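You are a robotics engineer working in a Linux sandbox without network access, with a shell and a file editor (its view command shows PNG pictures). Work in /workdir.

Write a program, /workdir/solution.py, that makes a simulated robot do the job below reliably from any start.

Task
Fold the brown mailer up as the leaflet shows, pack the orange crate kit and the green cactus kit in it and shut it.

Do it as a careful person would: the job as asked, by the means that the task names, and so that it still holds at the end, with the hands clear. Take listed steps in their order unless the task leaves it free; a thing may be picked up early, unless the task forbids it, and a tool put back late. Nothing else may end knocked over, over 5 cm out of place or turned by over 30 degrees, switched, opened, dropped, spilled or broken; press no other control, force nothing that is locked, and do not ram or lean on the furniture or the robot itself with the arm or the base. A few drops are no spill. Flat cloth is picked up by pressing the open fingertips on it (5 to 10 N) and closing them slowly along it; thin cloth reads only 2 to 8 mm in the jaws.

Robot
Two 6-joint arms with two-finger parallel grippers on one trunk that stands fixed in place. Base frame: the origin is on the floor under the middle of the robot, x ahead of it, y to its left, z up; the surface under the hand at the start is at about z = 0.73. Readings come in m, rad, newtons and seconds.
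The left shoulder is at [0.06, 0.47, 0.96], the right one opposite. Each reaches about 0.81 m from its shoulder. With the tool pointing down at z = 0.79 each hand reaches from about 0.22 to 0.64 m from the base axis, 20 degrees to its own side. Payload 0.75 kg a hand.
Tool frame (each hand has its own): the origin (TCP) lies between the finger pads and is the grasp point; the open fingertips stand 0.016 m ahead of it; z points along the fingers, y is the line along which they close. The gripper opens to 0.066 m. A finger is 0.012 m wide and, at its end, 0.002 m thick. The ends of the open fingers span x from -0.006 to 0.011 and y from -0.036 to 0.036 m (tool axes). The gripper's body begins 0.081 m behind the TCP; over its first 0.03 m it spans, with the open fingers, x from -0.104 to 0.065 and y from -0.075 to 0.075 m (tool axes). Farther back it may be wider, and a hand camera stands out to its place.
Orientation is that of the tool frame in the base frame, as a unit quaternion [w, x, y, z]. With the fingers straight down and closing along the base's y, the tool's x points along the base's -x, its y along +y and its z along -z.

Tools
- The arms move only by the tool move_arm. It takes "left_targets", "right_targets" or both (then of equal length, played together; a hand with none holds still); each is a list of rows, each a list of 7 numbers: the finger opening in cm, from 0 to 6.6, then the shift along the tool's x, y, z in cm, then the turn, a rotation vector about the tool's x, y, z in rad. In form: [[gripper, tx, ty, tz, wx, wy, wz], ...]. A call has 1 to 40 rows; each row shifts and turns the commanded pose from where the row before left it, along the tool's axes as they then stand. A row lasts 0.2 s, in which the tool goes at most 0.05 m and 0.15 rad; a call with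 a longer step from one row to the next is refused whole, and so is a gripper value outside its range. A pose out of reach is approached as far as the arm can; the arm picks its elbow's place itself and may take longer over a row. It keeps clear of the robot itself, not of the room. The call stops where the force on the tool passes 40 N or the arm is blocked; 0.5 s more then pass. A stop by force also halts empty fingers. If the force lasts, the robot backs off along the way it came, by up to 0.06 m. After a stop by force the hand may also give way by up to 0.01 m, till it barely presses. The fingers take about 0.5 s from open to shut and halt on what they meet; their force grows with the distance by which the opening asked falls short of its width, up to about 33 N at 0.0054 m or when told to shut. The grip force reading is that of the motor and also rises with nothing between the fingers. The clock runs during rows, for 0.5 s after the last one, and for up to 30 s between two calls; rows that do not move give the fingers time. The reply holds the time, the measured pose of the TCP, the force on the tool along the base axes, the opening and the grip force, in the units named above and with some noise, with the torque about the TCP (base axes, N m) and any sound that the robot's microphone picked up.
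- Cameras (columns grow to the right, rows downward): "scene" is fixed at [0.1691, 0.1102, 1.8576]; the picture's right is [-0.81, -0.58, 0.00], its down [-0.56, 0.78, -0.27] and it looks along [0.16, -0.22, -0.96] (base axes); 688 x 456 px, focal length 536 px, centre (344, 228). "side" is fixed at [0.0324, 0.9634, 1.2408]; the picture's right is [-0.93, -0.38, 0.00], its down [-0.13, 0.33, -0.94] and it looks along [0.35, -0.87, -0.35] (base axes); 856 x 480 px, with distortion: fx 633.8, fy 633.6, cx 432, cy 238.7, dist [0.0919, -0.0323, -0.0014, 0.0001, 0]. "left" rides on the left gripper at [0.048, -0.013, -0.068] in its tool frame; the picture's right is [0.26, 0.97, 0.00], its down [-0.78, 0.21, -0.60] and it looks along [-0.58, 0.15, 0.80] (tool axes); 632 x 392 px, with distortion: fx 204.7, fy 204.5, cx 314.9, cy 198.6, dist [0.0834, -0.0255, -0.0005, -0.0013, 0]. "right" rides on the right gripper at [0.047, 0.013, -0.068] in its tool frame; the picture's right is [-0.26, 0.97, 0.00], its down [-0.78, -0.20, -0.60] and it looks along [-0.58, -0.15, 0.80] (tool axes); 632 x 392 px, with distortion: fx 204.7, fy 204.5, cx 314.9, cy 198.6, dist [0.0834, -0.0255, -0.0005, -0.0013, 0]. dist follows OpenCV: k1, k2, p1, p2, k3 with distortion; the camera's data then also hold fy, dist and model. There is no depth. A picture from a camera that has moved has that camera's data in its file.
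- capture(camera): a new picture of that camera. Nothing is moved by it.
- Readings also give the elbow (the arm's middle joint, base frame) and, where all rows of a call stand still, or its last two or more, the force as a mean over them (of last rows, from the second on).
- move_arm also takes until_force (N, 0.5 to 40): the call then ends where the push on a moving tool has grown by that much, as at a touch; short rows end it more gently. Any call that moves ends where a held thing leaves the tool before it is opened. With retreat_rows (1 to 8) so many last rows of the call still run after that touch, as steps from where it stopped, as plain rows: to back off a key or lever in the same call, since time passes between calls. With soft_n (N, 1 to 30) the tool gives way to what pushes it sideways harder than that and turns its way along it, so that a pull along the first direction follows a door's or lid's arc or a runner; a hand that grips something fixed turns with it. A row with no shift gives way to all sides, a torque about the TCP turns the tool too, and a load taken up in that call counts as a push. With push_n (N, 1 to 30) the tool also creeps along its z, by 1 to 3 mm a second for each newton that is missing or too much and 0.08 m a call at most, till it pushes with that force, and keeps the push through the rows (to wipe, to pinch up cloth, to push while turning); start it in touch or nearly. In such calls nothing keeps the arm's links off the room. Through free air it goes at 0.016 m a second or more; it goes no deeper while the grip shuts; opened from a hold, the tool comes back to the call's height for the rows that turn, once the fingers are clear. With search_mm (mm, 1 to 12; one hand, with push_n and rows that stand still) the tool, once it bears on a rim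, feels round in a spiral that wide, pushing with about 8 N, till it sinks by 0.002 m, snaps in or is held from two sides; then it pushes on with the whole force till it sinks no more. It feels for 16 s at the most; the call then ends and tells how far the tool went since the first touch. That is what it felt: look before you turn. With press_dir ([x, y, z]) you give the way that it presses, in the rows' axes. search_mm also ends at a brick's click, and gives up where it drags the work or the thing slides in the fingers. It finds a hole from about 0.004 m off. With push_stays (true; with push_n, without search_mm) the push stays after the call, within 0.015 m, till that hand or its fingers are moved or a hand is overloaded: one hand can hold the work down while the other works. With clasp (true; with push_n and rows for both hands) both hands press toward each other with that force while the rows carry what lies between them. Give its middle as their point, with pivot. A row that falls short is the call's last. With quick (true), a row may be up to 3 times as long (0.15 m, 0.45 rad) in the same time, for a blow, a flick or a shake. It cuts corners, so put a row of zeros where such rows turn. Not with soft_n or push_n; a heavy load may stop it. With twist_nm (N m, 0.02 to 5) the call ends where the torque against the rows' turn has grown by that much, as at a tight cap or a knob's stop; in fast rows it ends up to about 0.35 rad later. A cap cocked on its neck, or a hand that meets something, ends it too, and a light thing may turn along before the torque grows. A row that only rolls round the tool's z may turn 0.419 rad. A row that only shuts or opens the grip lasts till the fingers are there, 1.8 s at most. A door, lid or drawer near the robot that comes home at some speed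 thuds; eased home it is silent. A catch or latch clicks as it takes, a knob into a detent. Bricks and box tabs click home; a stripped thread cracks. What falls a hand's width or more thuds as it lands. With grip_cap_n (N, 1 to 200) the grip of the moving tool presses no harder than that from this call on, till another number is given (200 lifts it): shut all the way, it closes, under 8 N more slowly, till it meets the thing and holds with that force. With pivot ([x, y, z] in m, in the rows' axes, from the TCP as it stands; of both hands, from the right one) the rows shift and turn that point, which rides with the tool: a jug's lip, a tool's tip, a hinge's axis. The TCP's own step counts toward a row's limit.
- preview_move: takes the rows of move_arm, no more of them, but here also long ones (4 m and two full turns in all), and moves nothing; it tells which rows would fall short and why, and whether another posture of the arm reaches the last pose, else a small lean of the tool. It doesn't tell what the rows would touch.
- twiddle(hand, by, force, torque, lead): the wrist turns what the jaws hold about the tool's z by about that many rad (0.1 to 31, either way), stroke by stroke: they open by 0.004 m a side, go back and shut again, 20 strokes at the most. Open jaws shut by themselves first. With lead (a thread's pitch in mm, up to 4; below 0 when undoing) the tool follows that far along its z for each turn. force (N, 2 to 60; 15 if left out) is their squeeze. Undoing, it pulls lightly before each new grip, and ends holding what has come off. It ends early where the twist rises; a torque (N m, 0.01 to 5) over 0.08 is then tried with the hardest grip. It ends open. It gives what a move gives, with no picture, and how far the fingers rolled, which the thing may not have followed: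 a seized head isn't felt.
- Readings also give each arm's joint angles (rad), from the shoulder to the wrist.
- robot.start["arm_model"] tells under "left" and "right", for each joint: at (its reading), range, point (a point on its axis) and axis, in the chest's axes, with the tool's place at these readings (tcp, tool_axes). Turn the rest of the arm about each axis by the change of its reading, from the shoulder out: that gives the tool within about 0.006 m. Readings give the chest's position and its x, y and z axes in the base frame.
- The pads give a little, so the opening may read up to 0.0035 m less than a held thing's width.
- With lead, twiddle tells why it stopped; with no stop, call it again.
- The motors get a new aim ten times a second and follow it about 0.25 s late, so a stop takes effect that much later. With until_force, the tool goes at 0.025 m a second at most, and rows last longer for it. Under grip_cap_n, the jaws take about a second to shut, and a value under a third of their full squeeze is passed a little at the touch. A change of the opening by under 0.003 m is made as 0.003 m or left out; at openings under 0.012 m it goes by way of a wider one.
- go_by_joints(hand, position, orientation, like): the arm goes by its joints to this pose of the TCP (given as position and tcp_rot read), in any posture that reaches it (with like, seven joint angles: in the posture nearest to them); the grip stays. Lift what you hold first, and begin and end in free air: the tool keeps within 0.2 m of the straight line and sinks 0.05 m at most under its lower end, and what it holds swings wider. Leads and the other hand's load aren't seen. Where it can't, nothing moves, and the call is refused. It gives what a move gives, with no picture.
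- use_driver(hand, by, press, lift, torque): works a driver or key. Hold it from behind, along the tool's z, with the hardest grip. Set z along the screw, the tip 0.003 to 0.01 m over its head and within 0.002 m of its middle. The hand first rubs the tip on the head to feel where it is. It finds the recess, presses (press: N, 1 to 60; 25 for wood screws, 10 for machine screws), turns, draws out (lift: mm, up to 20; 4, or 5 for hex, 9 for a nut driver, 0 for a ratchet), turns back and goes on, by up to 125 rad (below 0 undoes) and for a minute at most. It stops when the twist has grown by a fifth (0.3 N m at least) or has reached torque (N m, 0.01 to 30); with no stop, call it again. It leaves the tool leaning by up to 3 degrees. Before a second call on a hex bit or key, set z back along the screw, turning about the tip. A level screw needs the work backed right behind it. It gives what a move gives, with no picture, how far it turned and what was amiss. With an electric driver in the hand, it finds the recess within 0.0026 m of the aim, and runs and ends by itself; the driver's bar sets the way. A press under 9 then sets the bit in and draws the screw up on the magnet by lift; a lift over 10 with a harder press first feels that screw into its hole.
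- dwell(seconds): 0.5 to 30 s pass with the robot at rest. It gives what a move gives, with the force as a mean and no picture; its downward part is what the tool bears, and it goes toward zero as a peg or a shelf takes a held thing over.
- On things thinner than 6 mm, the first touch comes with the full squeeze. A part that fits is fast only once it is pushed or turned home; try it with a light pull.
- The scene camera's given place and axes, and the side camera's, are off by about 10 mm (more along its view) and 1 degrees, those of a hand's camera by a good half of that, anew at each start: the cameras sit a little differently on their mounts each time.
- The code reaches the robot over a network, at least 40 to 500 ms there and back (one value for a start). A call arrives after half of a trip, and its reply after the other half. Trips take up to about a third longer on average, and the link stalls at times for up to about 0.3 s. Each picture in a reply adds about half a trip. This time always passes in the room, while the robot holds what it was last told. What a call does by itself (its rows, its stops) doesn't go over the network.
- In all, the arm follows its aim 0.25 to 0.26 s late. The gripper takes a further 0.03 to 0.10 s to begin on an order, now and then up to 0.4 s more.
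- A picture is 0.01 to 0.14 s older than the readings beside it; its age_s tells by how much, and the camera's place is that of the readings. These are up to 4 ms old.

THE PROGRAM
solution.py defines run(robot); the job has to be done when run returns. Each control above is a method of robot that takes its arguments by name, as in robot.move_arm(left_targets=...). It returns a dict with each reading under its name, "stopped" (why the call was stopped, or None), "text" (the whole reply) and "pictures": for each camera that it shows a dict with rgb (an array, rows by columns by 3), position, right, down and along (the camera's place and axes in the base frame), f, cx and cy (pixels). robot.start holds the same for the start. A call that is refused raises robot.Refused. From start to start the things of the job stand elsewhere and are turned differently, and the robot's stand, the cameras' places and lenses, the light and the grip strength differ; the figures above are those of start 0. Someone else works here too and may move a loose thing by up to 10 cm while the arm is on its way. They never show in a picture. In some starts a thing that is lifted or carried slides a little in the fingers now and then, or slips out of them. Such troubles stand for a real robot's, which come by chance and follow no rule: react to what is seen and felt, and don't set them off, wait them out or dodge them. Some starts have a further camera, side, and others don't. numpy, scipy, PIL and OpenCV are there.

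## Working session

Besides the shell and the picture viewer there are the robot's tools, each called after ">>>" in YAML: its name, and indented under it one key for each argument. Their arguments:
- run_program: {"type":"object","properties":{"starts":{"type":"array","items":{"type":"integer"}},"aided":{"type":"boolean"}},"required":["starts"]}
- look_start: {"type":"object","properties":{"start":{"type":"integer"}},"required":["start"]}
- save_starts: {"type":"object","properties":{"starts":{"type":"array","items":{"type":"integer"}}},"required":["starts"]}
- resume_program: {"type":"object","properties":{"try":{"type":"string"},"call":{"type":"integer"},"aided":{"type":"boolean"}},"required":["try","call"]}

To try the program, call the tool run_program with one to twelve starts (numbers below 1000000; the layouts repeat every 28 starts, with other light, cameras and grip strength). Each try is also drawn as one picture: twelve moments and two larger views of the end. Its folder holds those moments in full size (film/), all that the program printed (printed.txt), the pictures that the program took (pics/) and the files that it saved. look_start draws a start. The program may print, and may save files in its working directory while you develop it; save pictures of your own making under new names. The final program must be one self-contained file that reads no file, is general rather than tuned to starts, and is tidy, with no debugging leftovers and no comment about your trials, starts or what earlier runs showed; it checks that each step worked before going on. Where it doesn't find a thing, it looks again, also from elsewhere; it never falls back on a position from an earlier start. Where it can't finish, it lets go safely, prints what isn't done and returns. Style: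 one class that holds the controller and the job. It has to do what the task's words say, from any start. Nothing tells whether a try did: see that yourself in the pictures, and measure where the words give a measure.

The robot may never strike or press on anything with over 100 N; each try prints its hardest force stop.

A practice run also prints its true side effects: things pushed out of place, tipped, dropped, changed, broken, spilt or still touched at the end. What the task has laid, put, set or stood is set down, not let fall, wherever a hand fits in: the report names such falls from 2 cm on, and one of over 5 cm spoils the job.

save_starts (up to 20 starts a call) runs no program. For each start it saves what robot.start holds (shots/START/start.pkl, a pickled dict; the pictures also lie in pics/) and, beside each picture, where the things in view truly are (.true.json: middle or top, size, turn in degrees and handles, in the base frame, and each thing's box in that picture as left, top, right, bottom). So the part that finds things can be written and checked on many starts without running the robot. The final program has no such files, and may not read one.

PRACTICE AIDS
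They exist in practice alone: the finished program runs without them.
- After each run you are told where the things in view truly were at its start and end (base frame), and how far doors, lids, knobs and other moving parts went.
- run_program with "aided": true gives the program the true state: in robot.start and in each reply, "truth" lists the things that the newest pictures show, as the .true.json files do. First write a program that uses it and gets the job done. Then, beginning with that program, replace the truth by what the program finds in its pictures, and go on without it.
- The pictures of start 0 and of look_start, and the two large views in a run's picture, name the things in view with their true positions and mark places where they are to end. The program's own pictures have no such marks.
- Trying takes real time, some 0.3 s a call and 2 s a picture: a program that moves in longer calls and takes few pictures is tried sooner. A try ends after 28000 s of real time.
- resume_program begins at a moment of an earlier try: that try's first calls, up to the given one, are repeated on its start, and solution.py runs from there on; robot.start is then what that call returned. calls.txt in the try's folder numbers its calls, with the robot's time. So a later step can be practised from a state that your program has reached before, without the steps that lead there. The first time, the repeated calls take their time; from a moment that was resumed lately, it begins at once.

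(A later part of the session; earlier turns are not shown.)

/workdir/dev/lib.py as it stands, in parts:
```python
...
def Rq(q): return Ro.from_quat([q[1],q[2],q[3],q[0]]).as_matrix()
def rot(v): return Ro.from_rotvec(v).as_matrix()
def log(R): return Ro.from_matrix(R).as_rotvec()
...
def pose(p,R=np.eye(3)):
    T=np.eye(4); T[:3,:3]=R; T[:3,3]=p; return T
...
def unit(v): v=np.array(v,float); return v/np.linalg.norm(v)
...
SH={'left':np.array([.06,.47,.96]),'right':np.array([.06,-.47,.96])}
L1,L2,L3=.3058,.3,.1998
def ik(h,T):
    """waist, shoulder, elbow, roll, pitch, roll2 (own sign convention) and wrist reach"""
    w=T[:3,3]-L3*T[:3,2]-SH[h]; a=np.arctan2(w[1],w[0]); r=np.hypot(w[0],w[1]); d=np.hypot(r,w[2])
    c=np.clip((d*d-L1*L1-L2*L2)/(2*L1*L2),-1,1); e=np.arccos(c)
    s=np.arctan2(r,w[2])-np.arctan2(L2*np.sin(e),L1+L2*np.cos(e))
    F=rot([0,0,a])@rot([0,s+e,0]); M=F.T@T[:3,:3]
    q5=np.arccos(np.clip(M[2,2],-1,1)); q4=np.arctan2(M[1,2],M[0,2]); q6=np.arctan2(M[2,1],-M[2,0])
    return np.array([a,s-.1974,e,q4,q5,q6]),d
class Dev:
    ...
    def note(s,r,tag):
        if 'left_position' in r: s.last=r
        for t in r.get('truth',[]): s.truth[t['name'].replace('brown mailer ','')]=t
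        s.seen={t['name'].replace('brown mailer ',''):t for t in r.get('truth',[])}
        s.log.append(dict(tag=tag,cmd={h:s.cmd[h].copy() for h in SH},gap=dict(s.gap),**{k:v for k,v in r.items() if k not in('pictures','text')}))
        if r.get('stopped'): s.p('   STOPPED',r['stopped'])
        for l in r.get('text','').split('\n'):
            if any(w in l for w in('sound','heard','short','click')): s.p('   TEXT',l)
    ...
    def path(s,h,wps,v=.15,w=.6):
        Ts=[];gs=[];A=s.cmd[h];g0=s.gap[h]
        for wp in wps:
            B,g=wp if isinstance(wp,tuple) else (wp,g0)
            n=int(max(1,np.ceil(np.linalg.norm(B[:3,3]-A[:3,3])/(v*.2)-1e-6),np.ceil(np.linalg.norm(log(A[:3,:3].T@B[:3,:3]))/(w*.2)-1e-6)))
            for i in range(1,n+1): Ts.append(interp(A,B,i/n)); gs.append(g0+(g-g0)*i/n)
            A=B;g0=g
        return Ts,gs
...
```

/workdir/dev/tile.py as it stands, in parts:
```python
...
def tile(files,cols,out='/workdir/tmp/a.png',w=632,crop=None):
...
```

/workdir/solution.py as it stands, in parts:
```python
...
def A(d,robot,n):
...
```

```bash
cd /workdir; cat > dev/kin.py <<'E'
from lib import *
BEND=.1974
def fk(h,q,jac=False):
    R0=rot([0,0,q[0]]); S=SH[h]; E=S+R0@rot([0,q[1]+BEND,0])@[0,0,L1]
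    F=R0@rot([0,q[1]+q[2],0]); W=E+F@[0,0,L2]; A=F@rot([0,0,q[3]]); B=A@rot([0,q[4],0]); R=B@rot([0,0,q[5]]); p=W+R@[0,0,L3]
    if not jac: return pose(p,R)
    ax=[np.array([0,0,1.]),R0[:,1],R0[:,1],F[:,2],A[:,1],B[:,2]]; pt=[S,S,E,W,W,W]
    return pose(p,R),np.array([[*np.cross(a,p-o),*a] for a,o in zip(ax,pt)]).T
def wrap(a): return (a+np.pi)%(2*np.pi)-np.pi
def ikq(h,T,near=None):
    q,d=ik(h,T); q[2]+=BEND
    if near is not None:
        b=q.copy(); b[3]=wrap(b[3]+np.pi); b[4]*=-1; b[5]=wrap(b[5]+np.pi)
        if np.abs(b-near).sum()<np.abs(q-near).sum(): q=b
    return q
def jq(l,h): return np.array(l[h+'_joint angles'])[[0,1,3,4,5,6]]
E
cat > tmp/j2.py <<'E'
import sys,glob; sys.path.insert(0,'/workdir/dev')
from kin import *
for run in ['009_start62']:
  L,P=pickle.load(open(f'runs/{run}/log.pkl','rb'))
  for h in ['right','left']:
    prev=None; pm=None
    for l in L:
        if h+'_position' not in l: continue
        q=jq(l,h); M=pose(l[h+'_position'],Rq(l[h+'_tcp_rot']))
        T,J=fk(h,q,True); b=ikq(h,l['cmd'][h],q)
        tau=J.T@np.r_[l[h+'_ft_force'],l[h+'_moment']]
        if prev is None: prev=b; pm=q
        f=lambda v:' '.join(f'{x:5.0f}' for x in v)
        print(l['tag'][0],'dc',f(np.clip((b-prev)*1000,-999,999)),'| e',f((q-b)*1000),'| tau',' '.join(f'{x:5.2f}' for x in tau),'|F',f'{np.linalg.norm(l[h+"_ft_force"]):.0f}','fk',f'{np.linalg.norm(T[:3,3]-M[:3,3])*1000:.1f}')
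        prev=b; pm=q
    print()
E
python3 tmp/j2.py
```

```text
s dc     0     0     0     0     0     0 | e    -0     1    -0     2    -0     1 | tau -0.26  0.05  0.18 -0.11  0.12 -0.01 |F 1 fk 0.4
m dc  -219    11   285     0  -319  -211 | e     5    -7   -16     5    12     3 | tau  0.46 -1.46 -1.26  0.16 -0.24  0.07 |F 4 fk 0.9
d dc     0     0     0     0     0     0 | e     5    -7   -14     7    12     3 | tau  0.45 -1.11 -0.52  0.18  0.12  0.07 |F 3 fk 0.9
m dc   -27    40  -113     0    73   -27 | e     6    -5    -0     7     5     2 | tau  0.22  0.70  3.18  0.08  2.06  0.08 |F 11 fk 0.4
m dc   -44    21   -14     0    -7   -44 | e     3    -9     8     7     5     1 | tau  0.02  1.03  3.48  0.01  2.27  0.10 |F 11 fk 0.4
m dc   -22    30   -13     0   -17   -22 | e     4    -8     9     9     2     0 | tau  0.54  0.91  3.26  0.20  2.18  0.10 |F 11 fk 0.5
m dc    93    47   199    -0  -246    93 | e     0   -11    -3     9     4   -13 | tau  0.02 -1.58 -1.15 -0.18 -0.25 -0.13 |F 3 fk 1.1
d dc     0     0     0     0     0     0 | e     0   -10     0     9    -2   -11 | tau -0.20 -1.28 -1.10 -0.24 -0.25 -0.14 |F 3 fk 0.7
m dc   -13    -5   -11     0    16   -13 | e     7    -5    10     9    -2     2 | tau  0.30  0.63  2.46  0.13  1.42  0.07 |F 8 fk 0.6
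m dc    -1    15   -13    -0    -2    -1 | e     5    -7     5     9     2     0 | tau  0.05  1.08  3.57  0.00  2.05  0.06 |F 11 fk 0.5
m dc    16    36   -22    -0   -13    16 | e    -6    -5     2     9     6   -11 | tau -0.00  0.51  3.20 -0.14  2.16 -0.12 |F 11 fk 1.0
m dc   -97  -265   508   802  -635  -999 | e     5    12    -9    10     6    -3 | tau  0.01  0.53 -2.52  0.23 -1.05  0.01 |F 10 fk 0.8
d dc     0     0     0     0     0     0 | e     5    12    -5    15     4    -7 | tau  0.06  1.01 -1.78  0.17 -0.70  0.01 |F 9 fk 0.5
m dc    18   -40   -39  -166    52   190 | e    -3    16     7    18    -1   -16 | tau -0.12  2.74  1.69 -0.23  0.18 -0.05 |F 6 fk 0.6
m dc    -3    -9    28    34   -13   -38 | e     1    17    -7    19     3    -9 | tau -0.71  0.49 -2.81  0.17 -1.36  0.01 |F 11 fk 0.9
m dc    -7    27    11    79   -26   -89 | e     6    -9    -4    19     3   -12 | tau  0.18 -1.98 -1.63  0.18 -0.23  0.02 |F 4 fk 0.6
m dc  -184   138    14   754   309   391 | e     9    -9    -6     9     3    -8 | tau  0.32 -1.19 -0.95  0.08  0.19 -0.16 |F 2 fk 0.5
d dc     0     0     0     0     0     0 | e     9    -9    -6     9     3    -8 | tau  0.10 -1.38 -0.97  0.04  0.10 -0.19 |F 3 fk 0.4
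m dc   -35    -4   -68  -122    29   116 | e     7    -5     8    12     3    -9 | tau  0.93  0.35  2.01 -0.51  0.64 -0.02 |F 6 fk 0.7
m dc   -48    36   -71   -73    36    44 | e     8    -8    11    20     2   -15 | tau  0.92 -0.55  1.67 -0.37  0.96 -0.00 |F 8 fk 0.7
m dc    -3     1    17    19    -3   -28 | e     9    -7    -3    17     5    -6 | tau  0.07 -1.99 -1.25  0.36  0.38  0.02 |F 4 fk 0.5
m dc    92   -38   135   191   -66   999 | e     3    17    -8    13     3   -11 | tau -0.57  1.99 -0.45  0.05 -0.97 -0.07 |F 8 fk 0.9
d dc     0     0     0     0     0     0 | e     3    17    -6     6     3    -1 | tau -0.59  1.97 -0.18 -0.05 -1.00 -0.08 |F 7 fk 0.8
m dc    -5   -26    24    -7     3     3 | e     8    22   -12     7     4    -4 | tau -0.40  1.78 -0.97  0.23 -1.05 -0.03 |F 9 fk 1.0
m dc   -11    14   -28   -28     7    22 | e     8     5     4     6     5    -4 | tau  0.56  1.79  2.54 -0.65  0.04 -0.01 |F 6 fk 0.5
m dc   -67     1    13   -33    34   -29 | e     9     4    -7    21     1    -6 | tau -0.53 -0.60 -1.34  0.55 -0.37  0.18 |F 3 fk 0.7
m dc   410  -158  -188  -999   -68  -244 | e    -5    13    -4    17    -3    -4 | tau  0.10  0.54 -2.63  0.04 -1.59  0.14 |F 11 fk 0.4
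d dc     0     0     0     0     0     0 | e    -5    13    -4    12    -3    -4 | tau -0.19  0.63 -2.33 -0.01 -1.40  0.11 |F 10 fk 0.6
m dc    11   -80    83    -7    -1    17 | e    -5    17    -8    10    -3   -11 | tau -0.20  0.22 -2.79 -0.22 -1.63 -0.03 |F 10 fk 1.1
m dc    58     2    22   -38   -11    90 | e    -1    13    -7     8    -1    -8 | tau -0.18  0.54 -2.48 -0.22 -1.43 -0.04 |F 10 fk 0.8
m dc    14    -2    15   -12    -9    25 | e    -2    11    -8     8     1    -7 | tau  0.00  0.57 -2.56 -0.21 -1.49 -0.06 |F 10 fk 0.7
m dc  -355    94   -23   999    23  -803 | e     3    -9    13    19    -1   -14 | tau  0.89 -0.50  1.55 -0.20  0.97  0.01 |F 7 fk 0.8
d dc     0     0     0     0     0     0 | e     3    -9    11    19     1   -14 | tau  1.09  0.30  2.48 -0.22  1.19  0.11 |F 8 fk 0.8
m dc    -5    14   -33   -22    14    23 | e     2    -8     9    20     2   -21 | tau  0.94  0.48  2.98 -0.49  1.33 -0.03 |F 9 fk 0.6
m dc    19     2     3     7   -14     8 | e    -6    -9     6    18     2   -24 | tau  0.02 -0.96 -0.09 -0.19  0.26 -0.20 |F 3 fk 0.3
m dc   -16    24    12    43   -12   -65 | e     6   -11     0    18     0   -13 | tau  0.36 -1.81 -1.22  0.32  0.20  0.02 |F 4 fk 0.7
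m dc   155    22  -262  -959   424   999 | e    -2   -14    16     5   -12    -2 | tau -0.03  0.63  3.16 -0.00  1.86 -0.05 |F 10 fk 0.4
d dc     0     0     0     0     0     0 | e    -2   -12    14     5   -12    -2 | tau -0.12  0.36  2.32 -0.07  1.42 -0.09 |F 7 fk 1.0
m dc   -13    -3   -14     0    17   -13 | e     9    -8    11     5    -7    10 | tau -0.11  0.35  2.81  0.07  1.74  0.13 |F 9 fk 1.0
m dc    37     1    34    -0   -35    37 | e    -0    -5    -6     5    -2    -1 | tau -0.39 -1.29 -0.96 -0.15 -0.10 -0.06 |F 3 fk 0.9
m dc    -0    18   -19    -0     1    -0 | e    -0   -10    13     5    -5     2 | tau  0.09  0.44  2.98 -0.03  1.90 -0.08 |F 9 fk 0.9
d dc     0     0     0     0     0     0 | e    -0    -7     8     3    -5     2 | tau -0.15  0.18  2.12 -0.07  1.42 -0.03 |F 7 fk 0.9
d dc     0     0     0     0     0     0 | e    -0    -7     8     3    -5     2 | tau -0.38  0.33  2.03 -0.12  1.29 -0.03 |F 6 fk 0.6
d dc     0     0     0     0     0     0 | e    -0    -5     8     3    -5     2 | tau -0.16  0.13  1.90 -0.03  1.27  0.00 |F 6 fk 1.0
d dc     0     0     0     0     0     0 | e    -0    -5     6     3    -5     2 | tau -0.38  0.04  1.25 -0.14  0.88 -0.05 |F 4 fk 0.8

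s dc     0     0     0     0     0     0 | e  1417     1     0    -5    -2  1411 | tau -0.19  0.08  0.07 -0.09  0.01 -0.01 |F 1 fk 511.1
m dc  -136   334   157    -3  -515  -138 | e  1686    -8   -15    -3    13  1686 | tau -0.70 -1.42 -0.97 -0.15 -0.06  0.10 |F 3 fk 681.9
d dc     0     0     0     0     0     0 | e  1686    -5   -15    -3     9  1688 | tau  0.07 -1.65 -1.27  0.20 -0.22  0.07 |F 4 fk 682.6
m dc    41    16   -72    -0    55    41 | e  1615    -5     2    -3     3  1615 | tau  5.52  0.55  0.42  2.02  0.11 -0.13 |F 12 fk 673.2
m dc    10    75  -107    -0    32    10 | e  1592    -1     1    -3     2  1592 | tau  6.14 -0.19 -0.16  2.14 -0.03 -0.12 |F 12 fk 696.1
m dc    10    50   -49    -0    -1    10 | e  1572     1    -0    -3     3  1572 | tau  6.63  0.04 -0.06  2.46 -0.05 -0.13 |F 13 fk 704.3
m dc   -61     2   286     0  -288   -61 | e  1690    -3   -19    -5    12  1690 | tau -0.64 -1.04 -0.53 -0.16  0.02  0.09 |F 3 fk 688.0
d dc     0     0     0     0     0     0 | e  1690    -3   -16    -5     7  1690 | tau -1.20 -1.39 -0.68 -0.24  0.04  0.10 |F 4 fk 687.6
m dc     6     4   -30    -0    26     6 | e  1685    -3    -1    -5     4  1684 | tau  4.86 -1.15 -1.02  1.51 -0.28 -0.14 |F 11 fk 688.2
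m dc     6     8    -0     0    -8     6 | e  1673    -4    -1    -5     3  1674 | tau  3.24 -1.17 -0.51  1.07  0.08 -0.13 |F 7 fk 685.6
m dc     8     3    45     0   -47     8 | e  1658    -4   -13    -5     4  1659 | tau -0.81 -1.16 -0.48 -0.33  0.07 -0.15 |F 3 fk 675.5
m dc    86  -224   426   999  -999  -999 | e  1481    16   -12 -1364   608   557 | tau -3.77  2.35  1.61 -0.55 -1.10 -0.07 |F 10 fk 673.4
d dc     0     0     0     0     0     0 | e  1481    14   -12 -1358   608   554 | tau -2.94  2.01  1.40 -0.50 -0.77 -0.10 |F 8 fk 673.9
m dc    22   -74    18   112   -49  -101 | e  1440    15    -9 -1578   701   740 | tau -3.69  2.65  1.39 -0.63 -1.10 -0.06 |F 11 fk 654.9
m dc   -19     8    -3    -0    12   -15 | e  1465     7    -4 -1579   680   772 | tau -1.94  1.08  0.03 -0.10 -0.75  0.11 |F 5 fk 657.7
m dc    -5    38    -6   -67    25    66 | e  1473    -8     2 -1453   634   652 | tau  1.70 -1.44 -0.83  0.31  0.54  0.05 |F 5 fk 661.6
m dc   185   154    -7  -656  -331  -482 | e  1122   -11    -9  -145  1287  1612 | tau -1.29 -1.26 -0.91  0.26 -0.25 -0.04 |F 4 fk 668.5
d dc     0     0     0     0     0     0 | e  1120    -7    -9  -145  1292  1616 | tau  0.31 -1.12 -0.39  0.06  0.37 -0.09 |F 3 fk 668.0
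m dc    26    -2   -76   119   -24  -123 | e  1068    -3     6  -379  1341  1859 | tau  3.23 -0.46  1.20 -0.22  1.54 -0.10 |F 8 fk 665.2
m dc    14    52  -105  -999   999   999 | e  1041    -0    -2  2617     0 -1122 | tau  4.26 -1.01  0.95 -0.05  1.96 -0.11 |F 10 fk 683.4
m dc   -10     7     4   -19    -9    14 | e  1051    -6    -6  2646     4 -1134 | tau  2.50 -1.96 -0.51  0.43  1.30  0.10 |F 7 fk 684.0
m dc   -36   -62   190   999  -999   200 | e  1121    15   -13  -112  1284  1589 | tau -2.69  2.20 -0.05 -0.02 -1.78 -0.01 |F 9 fk 658.7
d dc     0     0     0     0     0     0 | e  1121    15   -13  -112  1284  1589 | tau -2.58  2.30  0.14 -0.05 -1.75 -0.01 |F 9 fk 658.7
m dc   -16   -17     3     6     8   -24 | e  1156    14   -12  -124  1270  1639 | tau -3.06  2.81  0.50 -0.15 -2.03  0.06 |F 10 fk 669.1
m dc    13    14   -26    27    -8   -20 | e  1139     1     3  -176  1284  1678 | tau  3.31  0.56  1.55 -0.45  1.31 -0.15 |F 8 fk 669.5
m dc   -36    45   -87    29    15   -72 | e  1197    -5     1  -238  1256  1825 | tau  3.36 -0.95  0.01  0.20  1.43  0.11 |F 8 fk 708.2
m dc  -304  -231   -46  -999   999  -999 | e  1805    20   -14  -483     6  4282 | tau -4.57  2.12  2.13 -0.98  1.12 -0.11 |F 11 fk 671.7
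d dc     0     0     0     0     0     0 | e  1806    20   -12  -488     4  4282 | tau -3.50  1.89  1.94 -0.77  0.95 -0.14 |F 9 fk 671.0
m dc   -58   -18   -19    16    47   -62 | e  1924    20     3  -521     3  4396 | tau  0.16  2.32  1.03  0.14  0.03  0.05 |F 6 fk 693.1
m dc   -32   -36    83  -999  -999   999 | e  1987    16    -8  2549  1146  1392 | tau -4.31  1.67  2.11 -0.78  1.18  0.05 |F 11 fk 683.1
m dc   -14    -3    16    13    10   -26 | e  2014    14   -12  2523  1127  1439 | tau -4.10  1.37  1.96 -0.69  1.20  0.10 |F 10 fk 685.1
m dc   386    83    -1   999   -47   856 | e  1249    -6    -9 -1238  1213  -275 | tau -0.78 -1.86 -1.11  0.09 -0.15 -0.07 |F 5 fk 666.8
d dc     0     0     0     0     0     0 | e  1249    -6    -9 -1234  1215  -277 | tau -0.55 -1.57 -1.03  0.12 -0.13 -0.06 |F 4 fk 667.3
m dc    18     5   -18    17   -18    -5 | e  1214    -5     7 -1261  1248  -272 | tau  4.10 -0.22  0.91  0.28  1.68 -0.15 |F 9 fk 655.7
m dc     4   -14    31   -19     8    27 | e  1208     9    -7 -1227  1235  -324 | tau -3.12  0.61 -0.04 -0.43 -1.09  0.06 |F 7 fk 649.6
m dc    -9    43   -18   -31    19    30 | e  1217    -7     9 -1166  1197  -381 | tau  3.05 -0.93  0.09  0.49  1.34  0.05 |F 8 fk 651.1
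m dc  -176    17  -258  -999   999  -999 | e  1564    -5     9    -0    -8  5757 | tau  3.81 -0.75 -0.93  1.51 -0.30  0.07 |F 9 fk 592.6
d dc     0     0     0     0     0     0 | e  1564    -5     7    -2    -8  5761 | tau  3.59 -0.41 -0.39  1.43 -0.04  0.08 |F 9 fk 593.0
m dc     5     7   -32    -0    25     5 | e  1561    -3     4    -2    -3  5754 | tau  4.91  0.19  0.40  1.78  0.19 -0.10 |F 11 fk 601.9
m dc   -14   -27    82     0   -55   -14 | e  1583    19   -14    -2     1  5770 | tau -4.63  1.31  0.50 -1.62 -0.17  0.14 |F 11 fk 588.1
m dc    11     6     4     0   -10    11 | e  1572    12   -16    -2     1  5759 | tau -2.69  0.19  0.34 -1.13  0.16 -0.13 |F 7 fk 589.7
d dc     0     0     0     0     0     0 | e  1572    12   -14    -2     1  5759 | tau -2.87  0.58  0.72 -1.13  0.26 -0.10 |F 7 fk 588.8
d dc     0     0     0     0     0     0 | e  1572    12   -14    -2    -1  5759 | tau -2.98  0.30  0.22 -1.14  0.02 -0.08 |F 7 fk 589.1
d dc     0     0     0     0     0     0 | e  1572    12   -12    -2    -1  5757 | tau -2.39  0.44  0.47 -0.89  0.16 -0.05 |F 6 fk 588.4
d dc     0     0     0     0     0     0 | e  1572    12   -12    -2    -1  5757 | tau -2.34  0.59  0.57 -0.96  0.15 -0.12 |F 6 fk 588.2
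```

```bash
cd /workdir; ls runs/009_start62/; python3 - <<'E'
import sys,glob; sys.path.insert(0,'dev')
from tile import *
fs=sorted(glob.glob('runs/009_start62/p_*right.png'))
tile(fs[:8],3,w=632)
E
```

```text
calls.txt
film
film.png
log.pkl
log.txt
p_00_left.png
p_01_right.png
p_02_left.png
p_03_right.png
p_04_left.png
p_05_right.png
p_06_left.png
p_07_right.png
p_08_left.png
p_09_right.png
p_10_left.png
p_11_right.png
p_12_left.png
p_13_right.png
p_14_left.png
p_15_right.png
p_16_scene.png
p_17_side.png
pics
printed.txt
solution.py
```

View /workdir/tmp/a.png

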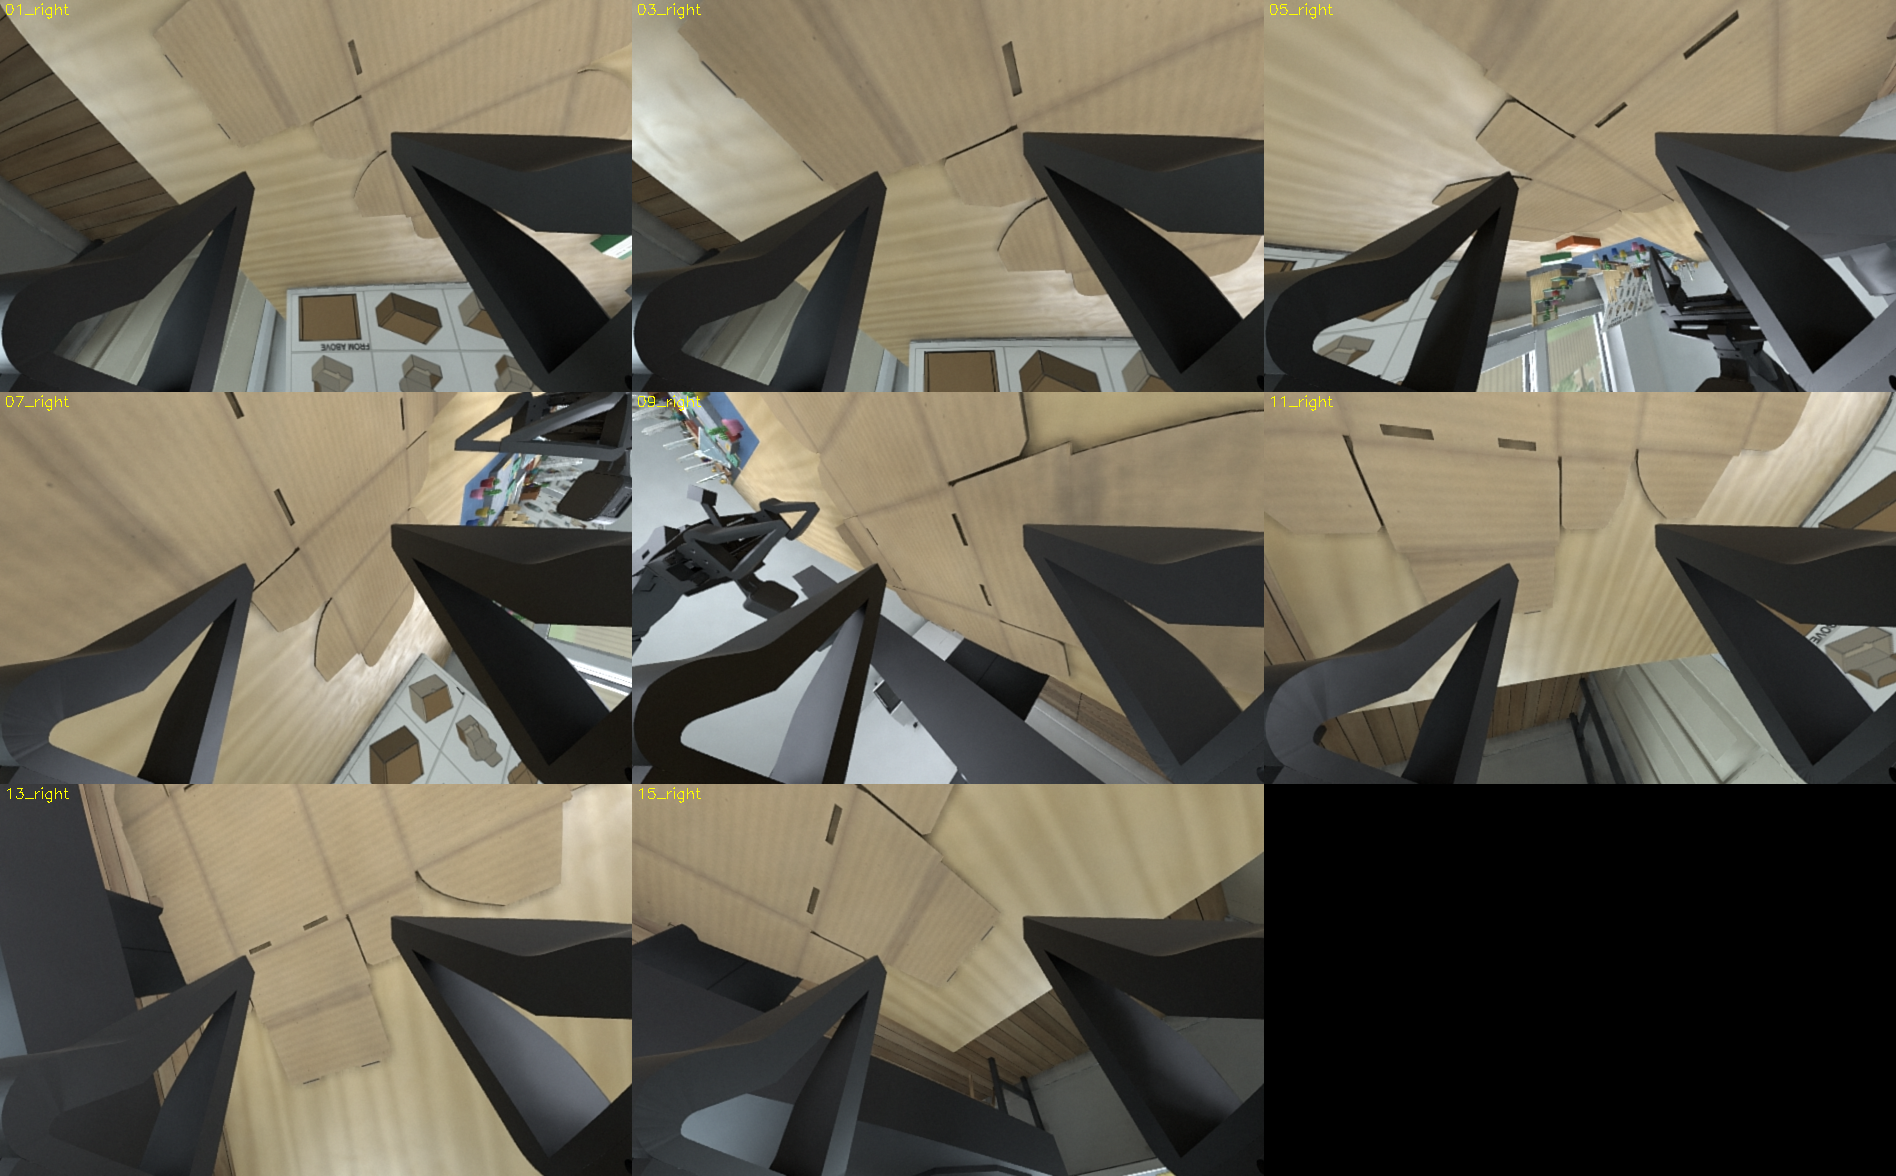

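```bash
cd /workdir; cat > tmp/c.py <<'E'
import sys,glob; sys.path.insert(0,'dev')
from tile import *
fs=sorted(glob.glob('runs/009_start62/p_*right.png'))
fs=[fs[0],fs[6],'runs/009_start62/p_16_scene.png']+[f'shots/{n}/pics/000_{c}.png' for n,c in((1,'scene'),(2,'right'),(3,'scene'),(4,'right'),(5,'scene'),(7,'right'))]
ims=[]
for f in fs:
    im=cv2.imread(f).astype(np.float32); L=np.log(cv2.GaussianBlur(im,(0,0),1.)+4)
    c=L[...,2]-L[...,1]-.42*(L[...,1]-L[...,0])
    m=np.median(c[(im[...,2]>im[...,0]*1.2)&(im[...,2]>100)])
    ims.append(cv2.cvtColor(np.clip((c-m)*2000+128,0,255).astype(np.uint8),cv2.COLOR_GRAY2BGR))
tile(ims,3,w=520)
E
python3 tmp/c.py
```

```text
(no output)
```

View /workdir/tmp/a.png

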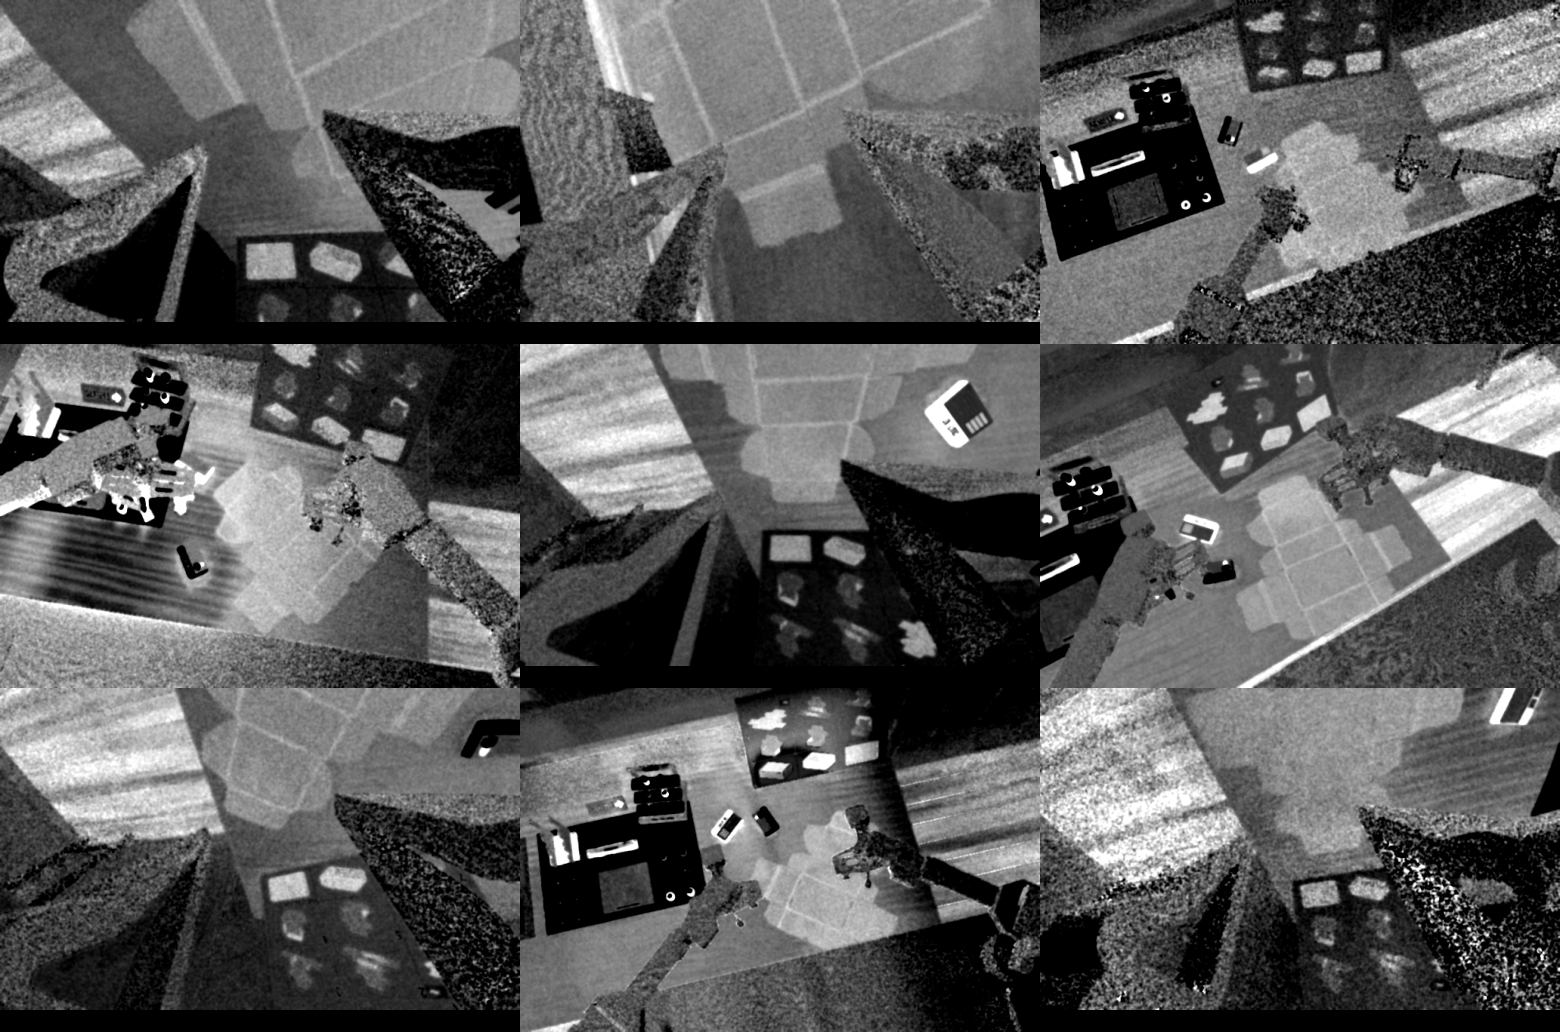

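```bash
cd /workdir; cat > dev/flat.py <<'E'
from kin import *
HALF=[(0,-109),(6,-111),(10,-116),(11,-120),(85,-120),(85,-117),(113,-115),(138,-101),(138,-64),(134,-59.5),(86,-59.5),(86,-57),(151,-57),(151,-53.5),(158,-53.5),(219.5,-50.5),(219.5,-40),(222.5,-39),(222.5,-21),(219.5,-20),(219.5,20),(222.5,21),(222.5,39),(219.5,40),(219.5,50.5),(158,53.5),(151,53.5),(151,57),(86,57),(86,59.5),(134,59.5),(138,64),(138,101),(113,115),(85,117),(85,119.5),(77,119.5),(77,122),(90,124),(100,130),(112,142),(122,154),(132,169),(132,203),(77,222),(77,229.5),(73,229.5),(73,264),(71,274),(66,280),(60,284),(51,286),(0,286)]
OUT=np.array(HALF+[(-x,y) for x,y in HALF[::-1]],float)
RES=1.5; X0,Y0,NX,NY=-255.,-150.,341,314
gx,gy=np.meshgrid(X0+RES*np.arange(NX),Y0+RES*np.arange(NY))
def templates():
    k=6; px=lambda P:np.round(((np.array(P,float)-[X0,Y0])/RES*k+(k-1)/2)*16).astype(np.int32)
    def poly(*Ps):
        im=np.zeros((NY*k,NX*k),np.uint8)
        for P in Ps: cv2.fillPoly(im,[px(P)],255,shift=4)
        return cv2.resize(im,(NX,NY),interpolation=cv2.INTER_AREA).astype(np.float32)/255
    box=lambda a,b,c,d:[(a,c),(b,c),(b,d),(a,d)]
    card=poly(OUT)
    cr=[box(-88,88,y-2,y+2) for y in(-56.5,56.5)]+[box(-77,77,y-2,y+2) for y in(119.5,229.5)]
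    sl=[];st=[]
    for s in(1,-1):
        cr+=[box(s*x-2,s*x+2,a,b) for x,a,b in((88,-57,57),(151,-55,55),(158,-54,54),(85,59,118),(85,-118,-59),(76.5,122,222))]
        for t in(1,-1): sl.append(box(s*79,s*83,t*18,t*42)); st.append(box(s*86,s*135,t*57,t*59.5))
    cr=cv2.GaussianBlur(poly(*cr),(0,0),1.); sl=poly(*sl); st=poly(*st)
    return np.maximum(card,st)+.5*cr, -.12*cr-.5*sl-.5*st, card
TC,TL,CARD=templates()
GRID=np.stack([gx/1000,gy/1000,gx*0+.0025],-1)
def feats(rgb):
    L=np.log(cv2.GaussianBlur(rgb.astype(np.float32),(0,0),.7)+4)
    c=L[...,0]-L[...,1]-.42*(L[...,1]-L[...,2]); s=cv2.GaussianBlur(L[...,0]-L[...,2],(0,0),1.5)
    ok=((s>.13)&(s<.8)&(np.abs(cv2.GaussianBlur(c,(0,0),1.5))<.12)).astype(np.uint8)
    ok=cv2.morphologyEx(ok,cv2.MORPH_CLOSE,np.ones((5,5),np.uint8)); ok=cv2.erode(ok,np.ones((5,5),np.uint8))
    return np.dstack([c,L[...,1],ok.astype(np.float32)])
def campose(p): return pose(p['position'],np.stack([unit(p['right']),unit(p['down']),unit(p['along'])],1))
def ortho_R(T):
    u,_,v=np.linalg.svd(T[:3,:3]); return pose(T[:3,3],u@v)
def pix(p,Q):
    z=np.maximum(Q[...,2],1e-4); x=Q[...,0]/z; y=Q[...,1]/z; r=x*x+y*y
    if 'dist' in p:
        k1,k2,p1,p2,k3=p['dist']; r=np.minimum(r,3.6); s=1+k1*r+k2*r*r+k3*r**3
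        x,y=x*s+2*p1*x*y+p2*(r+2*x*x),y*s+p1*(r+2*y*y)+2*p2*x*y
    return np.stack([p['cx']+p['f']*x,p['cy']+p.get('fy',p['f'])*y],-1)
def warp(p,F,B,off=-.5):
    """B: blank in camera"""
    Q=GRID@B[:3,:3].T+B[:3,3]; uv=(pix(p,Q)+off).astype(np.float32)
    W=cv2.remap(F,uv[...,0],uv[...,1],cv2.INTER_LINEAR,borderValue=0); W[...,2]*=Q[...,2]>.02
    return W,Q
def band(I,w,s):
    g=lambda a,s:cv2.GaussianBlur(a,(0,0),s)
    return g(I*w,s)/(g(w,s)+1e-3)-g(I*w,3.5*s)/(g(w,3.5*s)+1e-3)
def fit(p,B,scales=(6,6,6,4,4,3,2,2,1.3,1.3,1,1),off=-.5,prior=(.02,.08)):
    F=feats(p['rgb']); B0=B.copy(); tot=np.zeros(6)
    for s in scales:
        W,Q=warp(p,F,B,off); ok=(W[...,2]>.99).astype(np.float32)
        c=inv(B)[:3,3]; D=GRID-c; dist=np.linalg.norm(D,axis=-1); foot=dist/p['f']*np.sqrt(dist/c[2])*1000/RES
        w=ok*cv2.GaussianBlur(ok,(0,0),s)**2/(1+(foot/s)**2)
        H=np.zeros((6,6)); g=np.zeros(6); sc=[]
        for ch,T in enumerate((TC,TL)):
            a=band(W[...,ch],ok,s); t=band(T,ok,s); G=lambda x:cv2.GaussianBlur(x,(0,0),25)
            k0=(w*a*t).sum()/(w*t*t).sum(); gain=max(k0,(.012,.5)[ch])
            ty,tx=np.gradient(t*gain,RES/1000); r=a-gain*t
            m=(w>.02)&(tx*tx+ty*ty>(.05*gain/s/RES*1000*(1,.1)[ch])**2*.1)
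            n=np.stack([tx[m],ty[m],-(tx[m]*D[m][:,0]+ty[m]*D[m][:,1])/D[m][:,2]],1)
            J=np.hstack([n,np.cross(GRID[m],n)]); sg=1.5*np.sqrt((w[m]*r[m]**2).sum()/w[m].sum())
            ww=w[m]/(1+(r[m]/sg)**2)/sg**2/(8*s*s)
            H+=J.T@(J*ww[:,None]); g-=J.T@(ww*r[m]); sc.append((w*a*t).sum()/np.sqrt((w*t*t).sum()*(w*a*a).sum()))
        c3=np.array([[0,c[2],-c[1]],[-c[2],0,c[0]],[c[1],-c[0],0]]); A=np.block([[np.eye(3)/prior[0],c3/prior[0]],[np.zeros((3,3)),np.eye(3)/prior[1]]]); P=A.T@A
        d=np.linalg.solve(H+P,g-P@tot); tot+=d; B=B@pose(d[:3],rot(d[3:]))
    return B,H,sc
def draw(p,B,off=-.5):
    im=p['rgb'][:,:,::-1].copy(); P=np.vstack([np.linspace(a,b,8) for a,b in zip(OUT,np.roll(OUT,-1,0))]); Q=np.c_[P/1000,np.full(len(P),.003)]@B[:3,:3].T+B[:3,3]
    for u in (pix(p,Q)+off)[Q[:,2]>.02]: cv2.circle(im,tuple(np.round(u*16).astype(int)),10,(255,0,0),-1,shift=4)
    return im
def true_blank(truth):
    T={t['name'].replace('brown mailer ',''):t for t in truth}; m=T['brown mailer']
    return pose([*m['centre'][:2],.73],Rz(m['yaw']))
E
cat > tmp/f1.py <<'E'
import sys; sys.path.insert(0,'dev')
from flat import *
from tile import tile
L,P=pickle.load(open('runs/009_start62/log.pkl','rb'))
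M=true_blank(L[0]['truth']); print(M); ims=[]; out={}
for k in sorted(P,key=lambda k:(k[3:],k)):
    p=P[k]; C=ortho_R(campose(p)); t=time.time(); B,H,sc=fit(p,inv(C)@M); Ct=M@inv(B); out[k]=(Ct,H)
    D=inv(C)@Ct; s=''
    if k[3:] in SH:
        T=p['meas'][k[3:]]; Tt=Ct@inv(C)@T; D=inv(T)@Tt
        s=f'tool: {np.round(D[:3,3]*1000,1)} {np.round(np.degrees(log(D[:3,:3])),1)} base {np.round((Tt-T)[:3,3]*1000,1)} {np.round(np.degrees(log(Tt[:3,:3]@T[:3,:3].T)),1)}'
    print(k,np.round(sc,2),s,round(time.time()-t,1)); ims.append(draw(p,B))
pickle.dump(out,open('tmp/cal62.pkl','wb'))
tile(ims[:16],4,w=480)
E
python3 tmp/f1.py
```

```text
[[ 0.1392  0.9903  0.      0.299 ]
 [-0.9903  0.1392 -0.      0.006 ]
 [-0.      0.      1.      0.73  ]
 [ 0.      0.      0.      1.    ]]
00_left [0.39 0.33] tool: [-0.8 -3.5  5.5] [ 0.9 -0.8 -1.3] base [ 0.9 -3.5 -5.4] [-0.9 -0.8  1.3] 0.4
02_left [0.38 0.26] tool: [-0.9 -3.3  5.3] [ 0.9 -0.8 -1.6] base [ 0.9 -3.3 -5.2] [-0.9 -0.8  1.6] 0.4
04_left [0.29 0.44] tool: [-4.2  2.5  5.4] [-1.9 -0.9 -1.4] base [ 4.5 -5.1 -2.5] [-0.5 -1.2  2.1] 0.4
06_left [0.25 0.28] tool: [-2.4  3.6  6.5] [-1.4 -1.4 -1.5] base [ 2.5 -2.1 -7.1] [1.3 0.1 2.1] 0.4
08_left [0.26 0.44] tool: [-1.3  0.3  6.5] [ 0.1  0.5 -1.5] base [-1.3 -4.8 -4.4] [0.1 0.7 1.4] 0.4
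10_left [0.34 0.41] tool: [4.5 1.  5.2] [ 0.7  0.5 -1.3] base [-1.5 -4.3 -5.2] [-1.2 -0.2  1. ] 0.4
12_left [0.34 0.23] tool: [1.5 1.6 7.3] [ 1.  -1.3 -1.2] base [-1.5 -5.4 -5.1] [ 1.3 -0.2  1.6] 0.4
14_left [0.45 0.51] tool: [0.9 5.8 5.5] [-0.4  1.8 -1.4] base [-4.6 -3.7 -5.5] [-1.8 -0.5  1.4] 0.4
01_right [0.51 0.34] tool: [-2.  -4.3 -2. ] [ 2.1 -0.7  3.2] base [ 2.  -4.3  2. ] [-2.1 -0.6 -3.2] 0.4
03_right [0.56 0.38] tool: [-1.1 -4.5 -1.2] [ 1.8 -0.6  2.7] base [ 1.1 -4.5  1.1] [-1.8 -0.5 -2.7] 0.4
05_right [0.22 0.35] tool: [-1.3  5.2  0.8] [-0.5  1.   1.9] base [-4.4  3.2 -0. ] [-0.5  1.7 -1.4] 0.4
07_right [0.24 0.27] tool: [13.   2.2 -1.3] [ 0.5 -1.5  0.4] base [-13.    0.6   2.3] [-0.5 -0.8 -1.4] 0.4
09_right [0.52 0.62] tool: [-10.1  -5.    2.7] [-0.4 -1.5  2.2] base [-10.    5.5   1.8] [-0.4  2.6 -0.5] 0.4
11_right [0.5  0.47] tool: [-0.5 -4.3  0. ] [-0.3 -2.6  1.8] base [-3.3 -2.4 -1.5] [-1.5 -1.2 -2.5] 0.4
13_right [0.5  0.35] tool: [-2.2 -9.6  1.6] [ 0.7 -0.9  2. ] base [-9.6 -0.8 -2.5] [-0.9  1.8 -1.2] 0.4
15_right [0.49 0.62] tool: [-7.7 -3.8 -1.5] [-2.6 -0.1  2.9] base [-7.1 -4.7  1.5] [-1.4 -2.1 -3. ] 0.4
16_scene [0.21 0.15]  0.4
17_side [0.36 0.19]  0.4
```

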